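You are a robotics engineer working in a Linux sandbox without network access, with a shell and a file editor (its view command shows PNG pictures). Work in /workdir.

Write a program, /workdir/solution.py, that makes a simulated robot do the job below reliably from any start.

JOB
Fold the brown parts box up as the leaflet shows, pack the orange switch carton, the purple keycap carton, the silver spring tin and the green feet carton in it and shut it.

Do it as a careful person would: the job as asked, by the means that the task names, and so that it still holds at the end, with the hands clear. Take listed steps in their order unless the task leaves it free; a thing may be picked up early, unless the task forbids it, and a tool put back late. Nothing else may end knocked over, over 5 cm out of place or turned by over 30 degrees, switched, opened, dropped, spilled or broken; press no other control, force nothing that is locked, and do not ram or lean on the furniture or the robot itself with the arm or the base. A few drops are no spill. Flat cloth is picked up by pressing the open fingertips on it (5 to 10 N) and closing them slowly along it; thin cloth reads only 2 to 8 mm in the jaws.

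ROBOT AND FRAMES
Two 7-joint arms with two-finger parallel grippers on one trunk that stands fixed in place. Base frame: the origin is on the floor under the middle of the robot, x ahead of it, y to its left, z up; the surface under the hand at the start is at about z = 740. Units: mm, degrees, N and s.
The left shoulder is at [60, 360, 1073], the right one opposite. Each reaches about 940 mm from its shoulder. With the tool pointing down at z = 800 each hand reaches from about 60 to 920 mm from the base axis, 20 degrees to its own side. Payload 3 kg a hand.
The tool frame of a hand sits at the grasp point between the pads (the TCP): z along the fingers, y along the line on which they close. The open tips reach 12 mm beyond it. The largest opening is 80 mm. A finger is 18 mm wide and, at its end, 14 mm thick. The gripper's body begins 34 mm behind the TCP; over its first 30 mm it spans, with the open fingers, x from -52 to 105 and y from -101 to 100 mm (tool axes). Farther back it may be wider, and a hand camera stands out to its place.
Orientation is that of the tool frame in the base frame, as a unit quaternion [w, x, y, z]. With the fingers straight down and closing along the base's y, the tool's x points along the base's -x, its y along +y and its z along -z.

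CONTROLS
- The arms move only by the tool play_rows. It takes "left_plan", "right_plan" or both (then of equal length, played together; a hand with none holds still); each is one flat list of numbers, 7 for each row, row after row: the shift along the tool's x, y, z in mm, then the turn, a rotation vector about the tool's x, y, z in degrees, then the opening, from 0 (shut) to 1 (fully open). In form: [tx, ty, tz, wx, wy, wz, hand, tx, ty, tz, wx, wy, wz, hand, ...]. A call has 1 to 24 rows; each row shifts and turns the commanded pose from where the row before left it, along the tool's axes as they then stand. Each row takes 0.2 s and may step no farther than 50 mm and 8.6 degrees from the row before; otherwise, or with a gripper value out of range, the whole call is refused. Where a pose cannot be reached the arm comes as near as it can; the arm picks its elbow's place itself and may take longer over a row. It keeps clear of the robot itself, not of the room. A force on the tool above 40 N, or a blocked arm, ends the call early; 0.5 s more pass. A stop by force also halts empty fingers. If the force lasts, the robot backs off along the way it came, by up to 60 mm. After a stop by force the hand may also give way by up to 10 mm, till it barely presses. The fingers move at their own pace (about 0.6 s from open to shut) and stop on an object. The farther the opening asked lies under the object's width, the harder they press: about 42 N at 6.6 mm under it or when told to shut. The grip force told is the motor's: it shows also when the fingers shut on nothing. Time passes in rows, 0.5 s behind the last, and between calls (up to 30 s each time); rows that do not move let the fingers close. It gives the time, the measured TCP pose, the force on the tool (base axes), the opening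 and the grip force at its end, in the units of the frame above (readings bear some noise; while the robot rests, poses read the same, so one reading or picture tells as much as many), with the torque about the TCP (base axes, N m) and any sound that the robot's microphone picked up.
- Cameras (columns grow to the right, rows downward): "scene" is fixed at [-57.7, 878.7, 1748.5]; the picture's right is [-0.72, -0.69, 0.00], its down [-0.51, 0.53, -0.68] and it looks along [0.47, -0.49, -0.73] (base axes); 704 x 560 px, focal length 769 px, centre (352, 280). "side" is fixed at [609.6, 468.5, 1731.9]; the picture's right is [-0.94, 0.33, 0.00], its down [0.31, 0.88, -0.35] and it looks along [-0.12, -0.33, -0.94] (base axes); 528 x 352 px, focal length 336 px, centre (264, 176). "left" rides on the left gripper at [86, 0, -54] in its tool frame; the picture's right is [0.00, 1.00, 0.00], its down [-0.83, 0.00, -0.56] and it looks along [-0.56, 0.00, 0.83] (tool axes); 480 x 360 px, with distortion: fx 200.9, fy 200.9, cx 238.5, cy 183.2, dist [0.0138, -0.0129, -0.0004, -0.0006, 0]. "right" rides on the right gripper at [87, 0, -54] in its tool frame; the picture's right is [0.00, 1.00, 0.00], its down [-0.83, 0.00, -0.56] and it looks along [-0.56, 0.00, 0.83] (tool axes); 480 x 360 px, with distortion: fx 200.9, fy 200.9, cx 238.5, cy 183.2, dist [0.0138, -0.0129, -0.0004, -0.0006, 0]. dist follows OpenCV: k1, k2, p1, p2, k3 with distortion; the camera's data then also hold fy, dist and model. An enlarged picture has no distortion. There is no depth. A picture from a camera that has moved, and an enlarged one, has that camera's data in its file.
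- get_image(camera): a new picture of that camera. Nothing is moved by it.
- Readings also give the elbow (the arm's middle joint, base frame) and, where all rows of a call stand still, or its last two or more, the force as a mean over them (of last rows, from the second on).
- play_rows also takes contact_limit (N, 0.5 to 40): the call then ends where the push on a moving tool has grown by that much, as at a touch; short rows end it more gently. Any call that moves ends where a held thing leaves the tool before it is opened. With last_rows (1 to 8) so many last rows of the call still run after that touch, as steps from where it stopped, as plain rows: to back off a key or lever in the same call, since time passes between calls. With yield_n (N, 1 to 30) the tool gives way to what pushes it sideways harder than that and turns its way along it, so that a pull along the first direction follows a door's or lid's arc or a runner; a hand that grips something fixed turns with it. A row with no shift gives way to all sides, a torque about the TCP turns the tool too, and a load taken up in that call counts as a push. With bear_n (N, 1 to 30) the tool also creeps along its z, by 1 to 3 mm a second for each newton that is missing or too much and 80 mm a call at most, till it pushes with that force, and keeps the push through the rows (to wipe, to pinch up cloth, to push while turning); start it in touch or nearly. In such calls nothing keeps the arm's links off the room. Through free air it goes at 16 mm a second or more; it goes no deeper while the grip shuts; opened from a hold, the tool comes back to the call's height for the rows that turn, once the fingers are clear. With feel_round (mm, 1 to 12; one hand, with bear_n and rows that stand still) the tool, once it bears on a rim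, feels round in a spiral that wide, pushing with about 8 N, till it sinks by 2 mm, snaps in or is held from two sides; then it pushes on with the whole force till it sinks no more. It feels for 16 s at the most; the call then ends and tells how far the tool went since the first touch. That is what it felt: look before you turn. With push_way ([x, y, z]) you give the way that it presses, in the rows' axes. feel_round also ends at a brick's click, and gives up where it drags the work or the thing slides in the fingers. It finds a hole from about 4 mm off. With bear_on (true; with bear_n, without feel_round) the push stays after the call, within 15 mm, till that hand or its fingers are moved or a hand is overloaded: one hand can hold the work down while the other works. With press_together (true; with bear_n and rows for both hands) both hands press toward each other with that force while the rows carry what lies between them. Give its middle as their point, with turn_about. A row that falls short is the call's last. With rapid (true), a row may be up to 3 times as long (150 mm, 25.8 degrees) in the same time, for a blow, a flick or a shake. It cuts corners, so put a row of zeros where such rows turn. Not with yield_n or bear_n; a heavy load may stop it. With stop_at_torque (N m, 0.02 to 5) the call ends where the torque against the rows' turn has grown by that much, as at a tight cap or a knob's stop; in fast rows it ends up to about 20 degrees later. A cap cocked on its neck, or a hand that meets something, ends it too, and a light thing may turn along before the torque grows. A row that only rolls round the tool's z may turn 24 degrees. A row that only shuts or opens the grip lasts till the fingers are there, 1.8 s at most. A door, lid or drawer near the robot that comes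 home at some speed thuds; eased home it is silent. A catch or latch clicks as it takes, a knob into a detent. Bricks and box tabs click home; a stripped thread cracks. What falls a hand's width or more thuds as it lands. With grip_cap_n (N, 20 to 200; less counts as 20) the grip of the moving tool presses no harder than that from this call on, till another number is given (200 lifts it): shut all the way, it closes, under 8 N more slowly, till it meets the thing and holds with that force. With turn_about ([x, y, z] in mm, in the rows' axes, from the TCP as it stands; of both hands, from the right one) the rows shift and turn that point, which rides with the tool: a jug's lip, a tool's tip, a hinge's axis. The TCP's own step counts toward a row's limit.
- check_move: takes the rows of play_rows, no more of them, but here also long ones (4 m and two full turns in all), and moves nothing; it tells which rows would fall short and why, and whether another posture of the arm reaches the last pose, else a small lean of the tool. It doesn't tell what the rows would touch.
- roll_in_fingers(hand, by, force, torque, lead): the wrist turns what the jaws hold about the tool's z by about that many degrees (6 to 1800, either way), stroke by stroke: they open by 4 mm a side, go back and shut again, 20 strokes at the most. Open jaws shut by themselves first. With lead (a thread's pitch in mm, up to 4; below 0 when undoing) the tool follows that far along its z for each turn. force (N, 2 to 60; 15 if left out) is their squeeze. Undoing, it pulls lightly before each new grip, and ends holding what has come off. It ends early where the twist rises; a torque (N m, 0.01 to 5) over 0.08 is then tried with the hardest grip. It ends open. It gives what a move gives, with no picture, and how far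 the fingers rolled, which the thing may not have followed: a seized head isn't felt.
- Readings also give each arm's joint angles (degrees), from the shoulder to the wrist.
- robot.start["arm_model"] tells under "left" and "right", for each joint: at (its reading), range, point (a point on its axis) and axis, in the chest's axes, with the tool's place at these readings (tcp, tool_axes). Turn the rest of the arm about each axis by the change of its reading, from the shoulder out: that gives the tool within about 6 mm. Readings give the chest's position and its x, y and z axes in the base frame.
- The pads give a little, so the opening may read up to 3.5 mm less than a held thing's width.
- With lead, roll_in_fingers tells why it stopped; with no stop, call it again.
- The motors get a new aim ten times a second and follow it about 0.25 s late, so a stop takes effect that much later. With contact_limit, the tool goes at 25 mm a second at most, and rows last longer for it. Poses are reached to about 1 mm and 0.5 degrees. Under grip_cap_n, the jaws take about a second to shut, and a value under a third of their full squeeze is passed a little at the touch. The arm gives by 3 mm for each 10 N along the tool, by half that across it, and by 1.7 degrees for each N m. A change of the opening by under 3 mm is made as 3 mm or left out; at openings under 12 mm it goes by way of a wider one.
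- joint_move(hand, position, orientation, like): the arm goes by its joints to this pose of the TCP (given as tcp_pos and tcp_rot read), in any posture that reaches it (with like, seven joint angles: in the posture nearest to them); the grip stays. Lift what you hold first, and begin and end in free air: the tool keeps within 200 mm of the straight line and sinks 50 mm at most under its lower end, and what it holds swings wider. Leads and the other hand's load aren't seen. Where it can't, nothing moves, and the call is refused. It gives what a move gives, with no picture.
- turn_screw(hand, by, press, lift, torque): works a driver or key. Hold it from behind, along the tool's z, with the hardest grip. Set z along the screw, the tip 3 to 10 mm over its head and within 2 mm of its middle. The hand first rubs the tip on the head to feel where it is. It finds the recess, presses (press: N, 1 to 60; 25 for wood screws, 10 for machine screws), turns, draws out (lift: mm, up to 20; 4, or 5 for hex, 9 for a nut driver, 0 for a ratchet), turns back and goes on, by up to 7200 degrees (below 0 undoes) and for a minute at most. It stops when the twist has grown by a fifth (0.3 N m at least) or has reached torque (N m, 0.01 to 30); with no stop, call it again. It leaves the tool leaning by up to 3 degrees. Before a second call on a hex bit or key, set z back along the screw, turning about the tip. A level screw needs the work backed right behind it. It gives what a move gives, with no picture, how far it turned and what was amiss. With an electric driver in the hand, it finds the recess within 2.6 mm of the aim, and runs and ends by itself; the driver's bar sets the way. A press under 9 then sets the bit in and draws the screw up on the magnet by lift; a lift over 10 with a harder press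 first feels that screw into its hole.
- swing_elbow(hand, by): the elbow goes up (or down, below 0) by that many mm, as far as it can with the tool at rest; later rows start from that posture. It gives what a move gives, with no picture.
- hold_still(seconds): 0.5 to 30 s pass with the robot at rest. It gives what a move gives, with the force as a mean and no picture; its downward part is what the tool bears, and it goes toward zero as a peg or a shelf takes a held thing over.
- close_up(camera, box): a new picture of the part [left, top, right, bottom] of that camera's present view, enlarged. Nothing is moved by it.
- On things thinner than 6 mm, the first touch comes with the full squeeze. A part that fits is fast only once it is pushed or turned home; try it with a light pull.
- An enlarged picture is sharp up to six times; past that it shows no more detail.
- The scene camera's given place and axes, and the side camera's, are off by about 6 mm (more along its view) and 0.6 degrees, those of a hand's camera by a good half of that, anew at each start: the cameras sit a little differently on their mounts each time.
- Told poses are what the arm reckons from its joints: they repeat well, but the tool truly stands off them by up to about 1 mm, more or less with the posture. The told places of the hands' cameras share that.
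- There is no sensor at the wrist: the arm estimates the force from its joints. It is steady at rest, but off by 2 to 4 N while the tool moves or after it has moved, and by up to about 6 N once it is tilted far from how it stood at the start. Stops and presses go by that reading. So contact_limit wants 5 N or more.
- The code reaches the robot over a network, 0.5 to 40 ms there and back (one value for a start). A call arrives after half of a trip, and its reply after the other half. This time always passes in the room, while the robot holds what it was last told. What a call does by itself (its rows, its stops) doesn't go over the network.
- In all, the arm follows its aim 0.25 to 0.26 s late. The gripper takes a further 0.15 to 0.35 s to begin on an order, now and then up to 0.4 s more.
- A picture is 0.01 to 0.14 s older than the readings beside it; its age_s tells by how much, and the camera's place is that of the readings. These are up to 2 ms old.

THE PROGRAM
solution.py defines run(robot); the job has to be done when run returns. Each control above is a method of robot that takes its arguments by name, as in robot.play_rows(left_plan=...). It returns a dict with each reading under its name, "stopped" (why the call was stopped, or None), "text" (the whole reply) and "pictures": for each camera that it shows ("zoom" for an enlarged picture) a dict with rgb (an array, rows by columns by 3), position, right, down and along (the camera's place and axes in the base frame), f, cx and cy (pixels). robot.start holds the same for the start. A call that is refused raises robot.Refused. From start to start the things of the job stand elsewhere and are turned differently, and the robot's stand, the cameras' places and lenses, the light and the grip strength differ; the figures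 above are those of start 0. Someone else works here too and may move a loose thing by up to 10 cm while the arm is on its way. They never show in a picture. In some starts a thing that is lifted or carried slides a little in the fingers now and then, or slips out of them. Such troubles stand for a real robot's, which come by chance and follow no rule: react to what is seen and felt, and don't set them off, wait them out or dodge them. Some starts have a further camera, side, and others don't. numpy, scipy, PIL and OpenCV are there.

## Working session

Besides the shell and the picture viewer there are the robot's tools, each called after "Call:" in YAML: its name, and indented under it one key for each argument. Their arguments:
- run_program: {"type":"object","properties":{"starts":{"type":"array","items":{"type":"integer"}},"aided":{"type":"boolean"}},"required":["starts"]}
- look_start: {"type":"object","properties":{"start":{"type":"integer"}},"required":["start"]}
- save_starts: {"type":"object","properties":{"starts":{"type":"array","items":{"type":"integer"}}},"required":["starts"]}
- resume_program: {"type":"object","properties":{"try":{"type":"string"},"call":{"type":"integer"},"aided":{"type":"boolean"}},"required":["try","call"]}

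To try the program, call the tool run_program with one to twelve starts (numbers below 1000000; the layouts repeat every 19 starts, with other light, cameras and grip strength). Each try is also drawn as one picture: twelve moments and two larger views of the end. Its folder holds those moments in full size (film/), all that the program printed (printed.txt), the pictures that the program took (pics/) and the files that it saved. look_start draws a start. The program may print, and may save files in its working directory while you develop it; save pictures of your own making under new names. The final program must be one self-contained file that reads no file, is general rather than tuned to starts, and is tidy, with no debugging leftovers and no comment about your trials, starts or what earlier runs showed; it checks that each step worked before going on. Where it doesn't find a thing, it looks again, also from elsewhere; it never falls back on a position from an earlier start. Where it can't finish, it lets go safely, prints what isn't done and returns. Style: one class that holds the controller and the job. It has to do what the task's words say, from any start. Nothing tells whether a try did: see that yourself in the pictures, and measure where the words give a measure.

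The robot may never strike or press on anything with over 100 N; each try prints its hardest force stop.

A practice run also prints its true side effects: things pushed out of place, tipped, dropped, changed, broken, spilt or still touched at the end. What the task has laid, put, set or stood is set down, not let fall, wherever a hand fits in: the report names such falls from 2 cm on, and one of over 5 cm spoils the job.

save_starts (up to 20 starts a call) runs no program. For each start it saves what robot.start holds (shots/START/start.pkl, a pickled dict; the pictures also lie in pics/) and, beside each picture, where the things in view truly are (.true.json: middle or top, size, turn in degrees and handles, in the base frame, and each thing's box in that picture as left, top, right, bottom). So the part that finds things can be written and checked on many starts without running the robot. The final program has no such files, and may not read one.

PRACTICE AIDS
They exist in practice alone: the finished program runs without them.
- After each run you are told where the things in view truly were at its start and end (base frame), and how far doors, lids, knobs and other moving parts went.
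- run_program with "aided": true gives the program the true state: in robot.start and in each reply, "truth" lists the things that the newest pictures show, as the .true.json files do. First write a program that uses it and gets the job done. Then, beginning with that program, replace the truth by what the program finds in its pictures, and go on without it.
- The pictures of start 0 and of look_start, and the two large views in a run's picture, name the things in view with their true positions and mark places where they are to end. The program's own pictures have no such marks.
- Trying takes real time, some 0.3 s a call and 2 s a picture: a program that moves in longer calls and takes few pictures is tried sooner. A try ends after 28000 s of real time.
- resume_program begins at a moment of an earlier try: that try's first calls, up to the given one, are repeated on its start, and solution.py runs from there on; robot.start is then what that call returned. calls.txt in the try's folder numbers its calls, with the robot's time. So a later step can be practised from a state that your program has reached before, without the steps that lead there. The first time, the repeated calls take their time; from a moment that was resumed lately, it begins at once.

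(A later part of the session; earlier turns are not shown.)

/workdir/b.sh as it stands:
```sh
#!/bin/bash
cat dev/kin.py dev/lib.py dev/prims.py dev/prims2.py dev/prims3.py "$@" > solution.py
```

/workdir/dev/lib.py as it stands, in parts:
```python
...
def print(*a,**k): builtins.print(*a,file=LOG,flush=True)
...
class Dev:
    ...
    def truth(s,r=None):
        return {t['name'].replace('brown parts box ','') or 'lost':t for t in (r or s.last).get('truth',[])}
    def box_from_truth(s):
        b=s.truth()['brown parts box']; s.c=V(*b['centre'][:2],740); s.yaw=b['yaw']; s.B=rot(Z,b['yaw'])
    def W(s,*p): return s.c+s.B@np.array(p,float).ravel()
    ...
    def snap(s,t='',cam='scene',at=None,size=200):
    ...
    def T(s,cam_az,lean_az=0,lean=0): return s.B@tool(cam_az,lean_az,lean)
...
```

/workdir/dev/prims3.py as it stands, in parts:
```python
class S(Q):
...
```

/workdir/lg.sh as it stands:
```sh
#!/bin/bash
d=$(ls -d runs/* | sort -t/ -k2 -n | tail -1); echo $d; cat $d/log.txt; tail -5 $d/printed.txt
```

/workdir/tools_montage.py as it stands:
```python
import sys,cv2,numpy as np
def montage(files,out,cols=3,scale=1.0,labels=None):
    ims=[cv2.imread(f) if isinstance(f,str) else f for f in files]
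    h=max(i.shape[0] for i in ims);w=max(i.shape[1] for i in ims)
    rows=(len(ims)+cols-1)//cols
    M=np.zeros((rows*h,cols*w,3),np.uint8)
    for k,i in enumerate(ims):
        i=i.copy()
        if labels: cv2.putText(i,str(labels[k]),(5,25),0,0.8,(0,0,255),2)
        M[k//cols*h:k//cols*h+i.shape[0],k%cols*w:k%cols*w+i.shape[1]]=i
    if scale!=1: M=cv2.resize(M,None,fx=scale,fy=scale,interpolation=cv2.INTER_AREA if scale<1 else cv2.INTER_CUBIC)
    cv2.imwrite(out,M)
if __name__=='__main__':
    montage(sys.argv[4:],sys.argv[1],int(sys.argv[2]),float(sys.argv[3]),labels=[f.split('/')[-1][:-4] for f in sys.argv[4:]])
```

Call:
resume_program:
  try: "029_start4"
  call: 114
  aided: true

```text
start 4: the program crashed; ended at 300 s after 34 calls; force stops 2, the hardest at 43 N; side effects: parts box inner is still touched; parts box left side is still touched; picture: runs/033_start4/film.png
truly, at the start (base frame, mm): brown parts box middle [554.0, 134.0, 741.0], turned -78.0 degrees; orange switch carton middle [437.0, -211.0, 754.0], turned 50.0 degrees; brown parts box inside top [556.0, 134.0, 743.0], turned -78.0 degrees; purple keycap carton middle [558.0, -193.0, 753.0], turned 43.0 degrees; silver spring tin middle [490.0, -266.0, 753.0], turned 47.0 degrees; green feet carton middle [505.0, -137.0, 753.0], turned 53.0 degrees; teal t-shirt middle [529.0, -536.0, 786.0], its own corners (two of the hem, then the upper outer ends) [[627.0, -579.0, 742.0], [595.0, -560.0, 741.0], [626.0, -496.0, 770.0], [625.0, -510.0, 744.0]], the middle of its top edge [470.0, -515.0, 819.0], 12% lying open; brown parts box left back ear middle [614.0, 270.0, 741.0], turned to 0.0 degrees (shut 90.0, open 0.0); brown parts box left lid wing middle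 [699.0, 276.0, 741.0], turned to 0.0 degrees (shut 90.0, open 0.0); brown parts box back wall middle [639.0, 151.0, 741.0], turned to -0.0 degrees (shut 90.0, open 0.0); brown parts box lid middle [718.0, 167.0, 741.0], turned to -0.0 degrees (shut 90.0, open 0.0); blue order tray middle [496.0, -204.0, 746.0], turned 47.0 degrees; brown parts box left side middle [530.0, 253.0, 741.0], turned to 0.0 degrees (shut 90.0, open 0.0); brown parts box lid flap middle [793.0, 183.0, 741.0], turned to 0.0 degrees (shut 90.0, open 0.0); brown parts box right lid wing middle [743.0, 60.0, 741.0], turned to 0.0 degrees (shut 90.0, open 0.0); brown parts box right back ear middle [663.0, 33.0, 741.0], turned to 0.0 degrees (shut 90.0, open 0.0)
truly, at the end (base frame, mm): brown parts box middle [499.0, 196.0, 741.0], turned -85.0 degrees; orange switch carton middle [437.0, -211.0, 754.0], turned 50.0 degrees; brown parts box inside top [501.0, 197.0, 743.0], turned -85.0 degrees; purple keycap carton middle [558.0, -193.0, 753.0], turned 43.0 degrees; silver spring tin middle [490.0, -266.0, 753.0], turned 47.0 degrees; green feet carton middle [505.0, -137.0, 753.0], turned 53.0 degrees; brown parts box left side middle [491.0, 293.0, 766.0], turned to 88.1 degrees (shut 90.0, open 0.0); brown parts box right front ear middle [452.0, 122.0, 769.0], turned to 99.2 degrees (shut 90.0, open 0.0); brown parts box wall top middle [442.0, 191.0, 792.0], turned to 61.1 degrees (shut 90.0, open 0.0); brown parts box left back ear middle [554.0, 271.0, 767.0], turned to 85.0 degrees (shut 90.0, open 0.0); brown parts box inner wall middle [469.0, 194.0, 798.0], turned to 17.2 degrees (shut 90.0, open 0.0); brown parts box front wall middle [439.0, 191.0, 766.0], turned to 91.1 degrees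 (shut 90.0, open 0.0); brown parts box left front ear middle [443.0, 261.0, 767.0], turned to 104.7 degrees (shut 90.0, open 0.0); brown parts box right side middle [508.0, 98.0, 766.0], turned to 84.5 degrees (shut 90.0, open 0.0); brown parts box back wall middle [585.0, 204.0, 742.0], turned to 0.0 degrees (shut 90.0, open 0.0); brown parts box right back ear middle [566.0, 131.0, 768.0], turned to 84.7 degrees (shut 90.0, open 0.0)
truly, parts that move: brown parts box left back ear turns from 90 (shut) to 0 (open) degrees: 0 at the start, 0 to 85 on the way, 85 at the end; brown parts box left lid wing turns from 90 (shut) to 0 (open) degrees: 0 at the start, 0 to 0.2 on the way, 0.2 at the end; brown parts box back wall turns from 90 (shut) to 0 (open) degrees: -0 at the start, -1.4 to 0.7 on the way, 0 at the end; brown parts box lid turns from 90 (shut) to 0 (open) degrees: -0 at the start, -0.1 to -0 on the way, -0 at the end; brown parts box left side turns from 90 (shut) to 0 (open) degrees: 0 at the start, 0 to 88.2 on the way, 88.1 at the end; brown parts box lid flap turns from 90 (shut) to 0 (open) degrees: 0 at the start, 0 to 0 on the way, 0 at the end; brown parts box right lid wing turns from 90 (shut) to 0 (open) degrees: 0 at the start, 0 to 0 on the way, 0 at the end; brown parts box right back ear turns from 90 (shut) to 0 (open) degrees: 0 at the start, 0 to 85.1 on the way, 84.7 at the end
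Traceback (most recent call last):
  File "solution.py", line 355, in run
    d.play({h:[f(*p) for p in pts]},step=5); d.see(str(pts[-1]),update=False,at=(0,-70,30),size=130,cam='side'); print('    ',d.B.T@d.force(h),d.last[h+'_gripper_width'])
    ~~~~~~^^^^^^^^^^^^^^^^^^^^^^^^^^^^^^^^^
  File "solution.py", line 160, in play
    r=super().play(ways,**k)
  File "solution.py", line 104, in play
    if r['stopped']: raise RuntimeError('stopped')
                     ^^^^^^^^^^^^^^^^^^^^^^^^^^^^^
RuntimeError: stopped
```

```bash
cd /workdir; ./lg.sh | cut -c1-150; d=$(ls -d runs/*|tail -1); tail -1 $d/calls.txt; python3 tools_montage.py tmp/m.png 3 0.7 $(ls $d/pics/*zoom.png | tail -9)
```

```text
runs/033_start4
#3 grip l p [510.8 296.4 778.4] err [ 0.8 -0.4  0.5] 0.2 loc [-97.4  16.8  38.4] Fl [ 2.2 -0.  -0.6] w 2.7 q [ 27  32 -20 122  19  59  -8]
#4 pitched l p [445.6 297.  827. ] err [-0.1  0.2  0.9] 0.2 loc [-98.  -48.4  87. ] Fl [ 0.1 -1.5 -0.2] w 1.6 q [-24  18  41 167  32 -31 -20]
#6 pitched ANG [447.0, 196.0, 762.0] -91.0 14 bw=-1 fw=11 iw=1 lbe=85 lfe=85 llw=0 ls=83 rbe=85 rfe=85 wt=1
   STOP stopped in row 12 (left hand): the force on the tool passed its limit at 43 N (the readings are from after the
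#8 lost l p [508.5 296.6 799. ] err [0. 0. 0.] 0.0 loc [-97.6  14.5  59. ] Fl [ 2.1 -1.   1.5] w 2.0 q [ 34  27 -26 128  21  53 -10]
#12 lost ANG [489.0, 196.0, 741.0] -90.0 0 bw=0 fw=11 lbe=85 lfe=85 llw=0 ls=78 lid=0 rbe=85 wt=1
#15 grip l p [505. 294. 778.] err [0.  0.2 0.1] 0.3 loc [-98.  16.  38.] Fl [ 1.7 -1.5  1.8] w 2.7 q [ 31  33 -24 123  21  59 -10]
#16 pitched l p [440.2 294.6 826.9] err [-0.5  0.8  0.8] 0.5 loc [-98.6 -48.8  86.9] Fl [-0.3 -0.2  2. ] w 2.7 q [-26  19  45 167  36 -31 -22]
#17 pitched ANG [460.0, 197.0, 792.0] -90.0 54 bw=-1 fw=54 iw=1 lbe=85 lfe=86 llw=0 ls=88 lid=-0 rbe=85 wt=1
#20 back ANG [488.0, 195.0, 742.0] -90.0 1 bw=1 fw=28 iw=1 lbe=85 lfe=85 llw=0 ls=88 lid=-0 rbe=85 wt=1
#25 (-134, 57, 44, 20) ANG [491.0, 196.0, 741.0] -89.0 0 bw=0 fw=44 iw=4 lbe=85 lfe=85 llw=0 ls=88 rfe=85 rs=80 wt=4
     [ 2.5 -5.8  2.5] 44.1
#27 (-95, 71, 44, 20) ANG [491.0, 196.0, 741.0] -89.0 0 bw=0 fw=67 iw=7 lbe=85 lfe=87 llw=0 ls=88 rfe=85 rs=80 wt=8
     [-1.2 -3.3  1.5] 44.1
#29 (-58, 72, 44, 20) ANG [492.0, 195.0, 741.0] -88.0 0 bw=0 fw=91 iw=8 lbe=85 lfe=93 llw=0 ls=88 rfe=92 rs=80 wt=11
     [ 1.  -5.6  2.7] 43.7
#30 OFF r p [428.1 144.9 805.9] err [-4.1 -0.1  1.1] 0.2 loc [ 50.1 -59.9  65.9] Fl [ 1.  -9.5  4. ] w 43.3 q [ 28  39  29 112 -64  36  13]
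#31 (-31, 61, 44, 20) ANG [498.0, 195.0, 742.0] -85.0 0 bw=0 fw=91 iw=13 lbe=85 lfe=111 ls=88 rbe=85 rfe=99 rs=80 wt=47
     [ 1.  -9.5  4. ] 43.3
#32 OFF r p [434.2 145.6 801.9] err [-5.   0.6  6.1] 0.4 loc [ 49.4 -53.8  61.9] Fl [  3.7 -14.7  14.4] w 43.3 q [ 28  40  28 112 -65  36  14]
#33 (-24, 52, 44, 20) ANG [500.0, 196.0, 741.0] -84.0 0 bw=0 fw=92 iw=14 lbe=85 lfe=114 ls=88 rbe=85 rfe=100 rs=83 wt=57
     [  3.7 -14.7  14.4] 43.3
   STOP stopped in row 4 (right hand): the force on the tool passed its limit at 40 N (the readings are from after the
    r=super().play(ways,**k)
  File "solution.py", line 104, in play
    if r['stopped']: raise RuntimeError('stopped')
                     ^^^^^^^^^^^^^^^^^^^^^^^^^^^^^
RuntimeError: stopped
148 300.1 s play_rows
```

View /workdir/tmp/m.png

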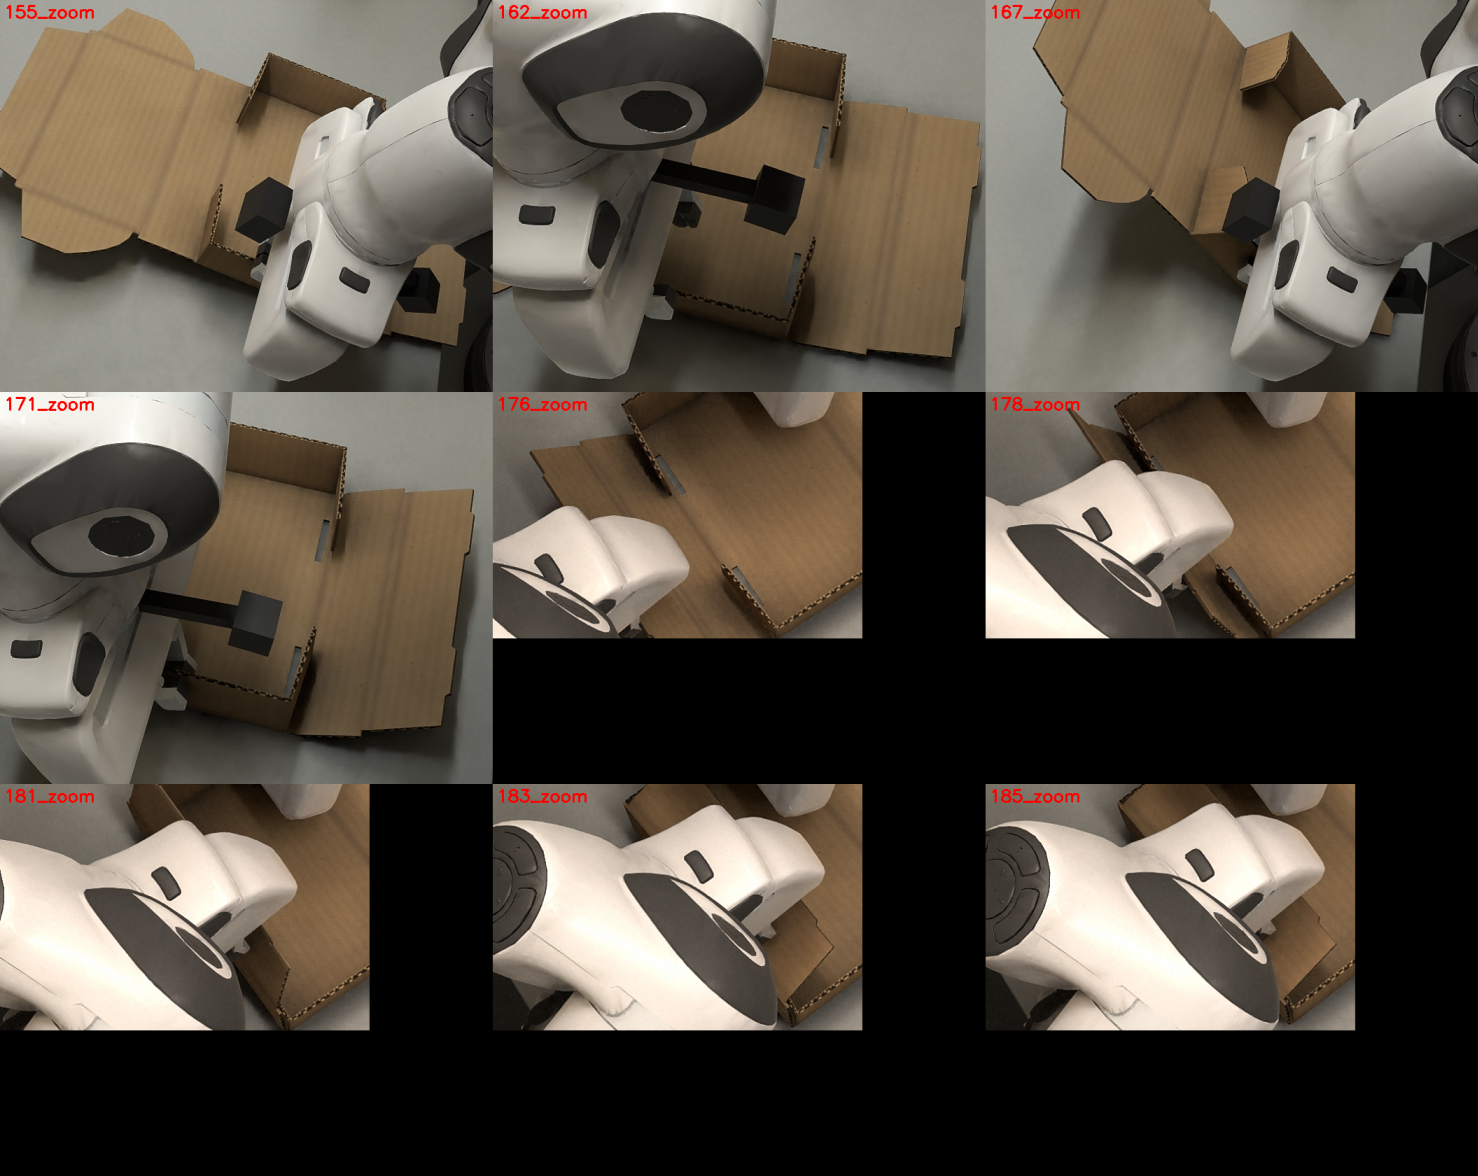

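```bash
cd /workdir; cat > dev/e20.py <<'E'
def run(robot):
    d=S(robot); d.box_from_truth()
    d.snap('a','left',d.W(-80,-55,45),60); d.snap('b','right',d.W(60,-55,45),60); d.snap('c','side',d.W(-70,-55,45),75); d.snap('d','scene',d.W(-70,-55,45),70)
    for k,v in d.truth().items():
        if 'pivot' in v: print(k,d.B.T@(np.array(v['pivot'])-d.c),d.B.T@(np.array(v['centre'])-d.c),v['now'])
E
./b.sh dev/e20.py; tail -9 runs/033_start4/calls.txt
```

```text
140 293.4 s play_rows
141 293.4 s close_up
142 295.7 s play_rows
143 295.7 s close_up
144 297.6 s play_rows
145 297.6 s close_up
146 298.7 s play_rows
147 298.8 s close_up
148 300.1 s play_rows
```

Call:
resume_program:
  try: "033_start4"
  call: 145
  aided: true

```text
start 4: the program ran to its end; ended at 298 s after 8 calls; force stops 0; side effects: parts box inner is still touched; parts box left side is still touched; picture: runs/034_start4/film.png
truly, at the start (base frame, mm): brown parts box middle [554.0, 134.0, 741.0], turned -78.0 degrees; orange switch carton middle [437.0, -211.0, 754.0], turned 50.0 degrees; brown parts box inside top [556.0, 134.0, 743.0], turned -78.0 degrees; purple keycap carton middle [558.0, -193.0, 753.0], turned 43.0 degrees; silver spring tin middle [490.0, -266.0, 753.0], turned 47.0 degrees; green feet carton middle [505.0, -137.0, 753.0], turned 53.0 degrees; teal t-shirt middle [529.0, -536.0, 786.0], its own corners (two of the hem, then the upper outer ends) [[627.0, -579.0, 742.0], [595.0, -560.0, 741.0], [626.0, -496.0, 770.0], [625.0, -510.0, 744.0]], the middle of its top edge [470.0, -515.0, 819.0], 12% lying open; brown parts box left back ear middle [614.0, 270.0, 741.0], turned to 0.0 degrees (shut 90.0, open 0.0); brown parts box left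 lid wing middle [699.0, 276.0, 741.0], turned to 0.0 degrees (shut 90.0, open 0.0); brown parts box back wall middle [639.0, 151.0, 741.0], turned to -0.0 degrees (shut 90.0, open 0.0); brown parts box lid middle [718.0, 167.0, 741.0], turned to -0.0 degrees (shut 90.0, open 0.0); blue order tray middle [496.0, -204.0, 746.0], turned 47.0 degrees; brown parts box left side middle [530.0, 253.0, 741.0], turned to 0.0 degrees (shut 90.0, open 0.0); brown parts box lid flap middle [793.0, 183.0, 741.0], turned to 0.0 degrees (shut 90.0, open 0.0); brown parts box right lid wing middle [743.0, 60.0, 741.0], turned to 0.0 degrees (shut 90.0, open 0.0); brown parts box right back ear middle [663.0, 33.0, 741.0], turned to 0.0 degrees (shut 90.0, open 0.0)
truly, at the end (base frame, mm): brown parts box middle [501.0, 196.0, 741.0], turned -86.0 degrees; orange switch carton middle [437.0, -211.0, 754.0], turned 50.0 degrees; brown parts box inside top [503.0, 196.0, 743.0], turned -86.0 degrees; purple keycap carton middle [558.0, -193.0, 753.0], turned 43.0 degrees; silver spring tin middle [490.0, -266.0, 753.0], turned 47.0 degrees; green feet carton middle [505.0, -137.0, 753.0], turned 53.0 degrees; brown parts box left side middle [494.0, 293.0, 766.0], turned to 87.8 degrees (shut 90.0, open 0.0); brown parts box right front ear middle [453.0, 120.0, 771.0], turned to 98.5 degrees (shut 90.0, open 0.0); brown parts box wall top middle [444.0, 192.0, 793.0], turned to 46.2 degrees (shut 90.0, open 0.0); brown parts box left back ear middle [557.0, 270.0, 767.0], turned to 85.0 degrees (shut 90.0, open 0.0); brown parts box inner wall middle [467.0, 194.0, 807.0], turned to 12.1 degrees (shut 90.0, open 0.0); brown parts box front wall middle [440.0, 192.0, 766.0], turned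 to 91.4 degrees (shut 90.0, open 0.0); brown parts box left front ear middle [449.0, 263.0, 767.0], turned to 111.2 degrees (shut 90.0, open 0.0); brown parts box right side middle [508.0, 96.0, 766.0], turned to 80.3 degrees (shut 90.0, open 0.0); brown parts box back wall middle [587.0, 202.0, 741.0], turned to 0.0 degrees (shut 90.0, open 0.0); brown parts box right back ear middle [567.0, 127.0, 770.0], turned to 85.0 degrees (shut 90.0, open 0.0)
truly, parts that move: brown parts box left back ear turns from 90 (shut) to 0 (open) degrees: 0 at the start, 0 to 85 on the way, 85 at the end; brown parts box left lid wing turns from 90 (shut) to 0 (open) degrees: 0 at the start, 0 to 0.2 on the way, 0.2 at the end; brown parts box back wall turns from 90 (shut) to 0 (open) degrees: -0 at the start, -1.2 to 1.9 on the way, 0 at the end; brown parts box lid turns from 90 (shut) to 0 (open) degrees: -0 at the start, -0 to 0.1 on the way, 0.1 at the end; brown parts box left side turns from 90 (shut) to 0 (open) degrees: 0 at the start, 0 to 88.3 on the way, 87.8 at the end; brown parts box lid flap turns from 90 (shut) to 0 (open) degrees: 0 at the start, 0 to 0 on the way, 0 at the end; brown parts box right lid wing turns from 90 (shut) to 0 (open) degrees: 0 at the start, 0 to 0 on the way, 0 at the end; brown parts box right back ear turns from 90 (shut) to 0 (open) degrees: 0 at the start, 0 to 85.1 on the way, 85 at the end
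```

```bash
cd /workdir; ./lg.sh | cut -c1-150; d=$(ls -d runs/*|tail -1); python3 tools_montage.py tmp/m.png 2 1 $(ls $d/pics/*zoom.png | tail -4)
```

```text
runs/034_start4
#2 a ANG [501.0, 196.0, 741.0] -86.0 0 bw=0 fw=91 iw=12 lbe=85 lfe=111 ls=88 rbe=85 rfe=98 rs=80 wt=46
#4 b ANG [501.0, 196.0, 741.0] -86.0 0 bw=0 fw=91 iw=12 lbe=85 lfe=111 ls=88 rbe=85 rfe=98 rs=80 wt=46
#6 c ANG [501.0, 196.0, 741.0] -86.0 0 bw=0 fw=91 iw=12 lbe=85 lfe=111 llw=0 ls=88 rbe=85 rfe=98 rs=80 wt=46
#8 d ANG [501.0, 196.0, 741.0] -86.0 0 bw=0 fw=91 iw=12 lbe=85 lfe=111 ls=88 rbe=85 rfe=98 rs=80 wt=46
left side [-96.3  -0.3   1. ] [-97.3  -0.2  26. ] 87.8
right front ear [101.2 -58.2  26. ] [ 72.5 -53.2  31. ] 98.5
wall top [ -0.2 -60.1  50. ] [  0.  -57.1  53. ] 46.2
left back ear [-97.2  57.9  27. ] [-69.9  61.   27. ] 85.0
inner wall [  0.2 -55.1  55. ] [ -0.4 -34.1  67. ] 12.1
front wall [ -0.3 -61.1   2. ] [ -0.3 -61.1  26. ] 91.4
left front ear [-97.3 -58.4  27. ] [-70.5 -47.2  27. ] 111.2
right side [96.3  0.3  1. ] [100.2   0.   26. ] 80.3
back wall [ 0.3 62.1  1. ] [ 0.  86.2  1. ] 0.0
right back ear [100.3  58.1  26. ] [73.4 61.  30. ] 85.0
```

View /workdir/tmp/m.png

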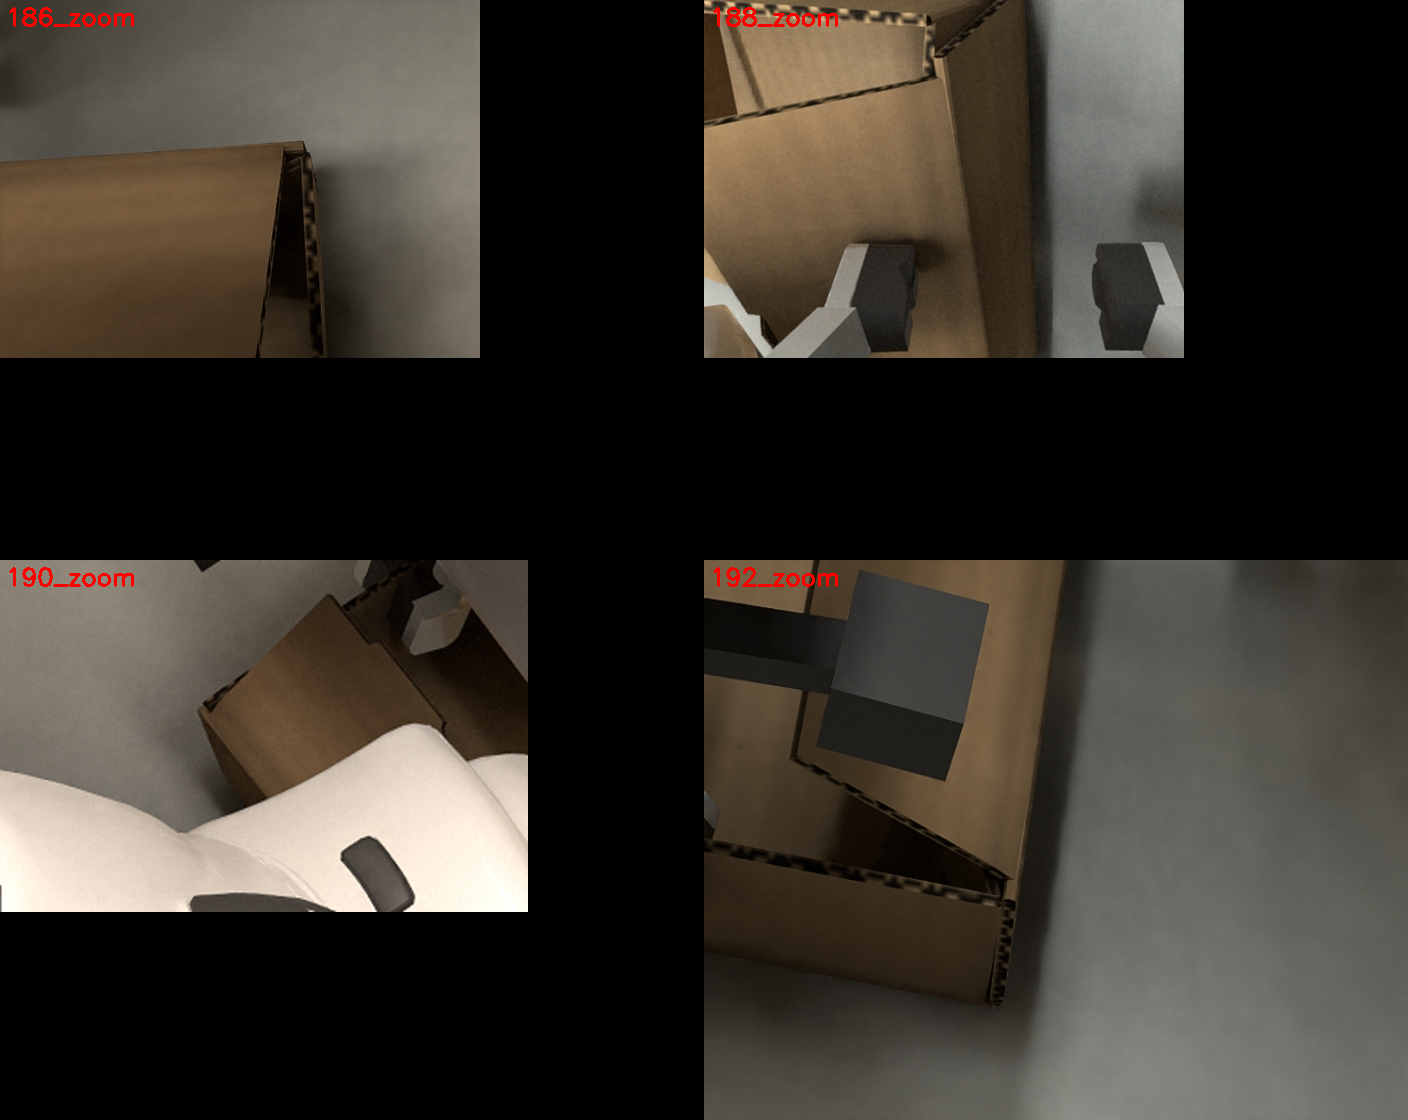

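```bash
cd /workdir; ls; wc -l dev/*.py
```

```text
b.sh
dev
dry.py
geo.py
lg.sh
pics
runs
shots
solution.py
start0
tmp
tools_montage.py
topview.py
v_tmp.py
   32 dev/e1.py
    7 dev/e10.py
   16 dev/e11.py
   14 dev/e12.py
   16 dev/e13.py
   20 dev/e14.py
   13 dev/e15.py
    7 dev/e16.py
    7 dev/e17.py
    3 dev/e18.py
   11 dev/e19.py
   13 dev/e2.py
    5 dev/e20.py
   19 dev/e3.py
   25 dev/e4.py
   25 dev/e5.py
   13 dev/e6.py
    8 dev/e7.py
   15 dev/e8.py
   13 dev/e9.py
   48 dev/kin.py
   98 dev/lib.py
   66 dev/prims.py
   63 dev/prims2.py
   71 dev/prims3.py
  628 total
```

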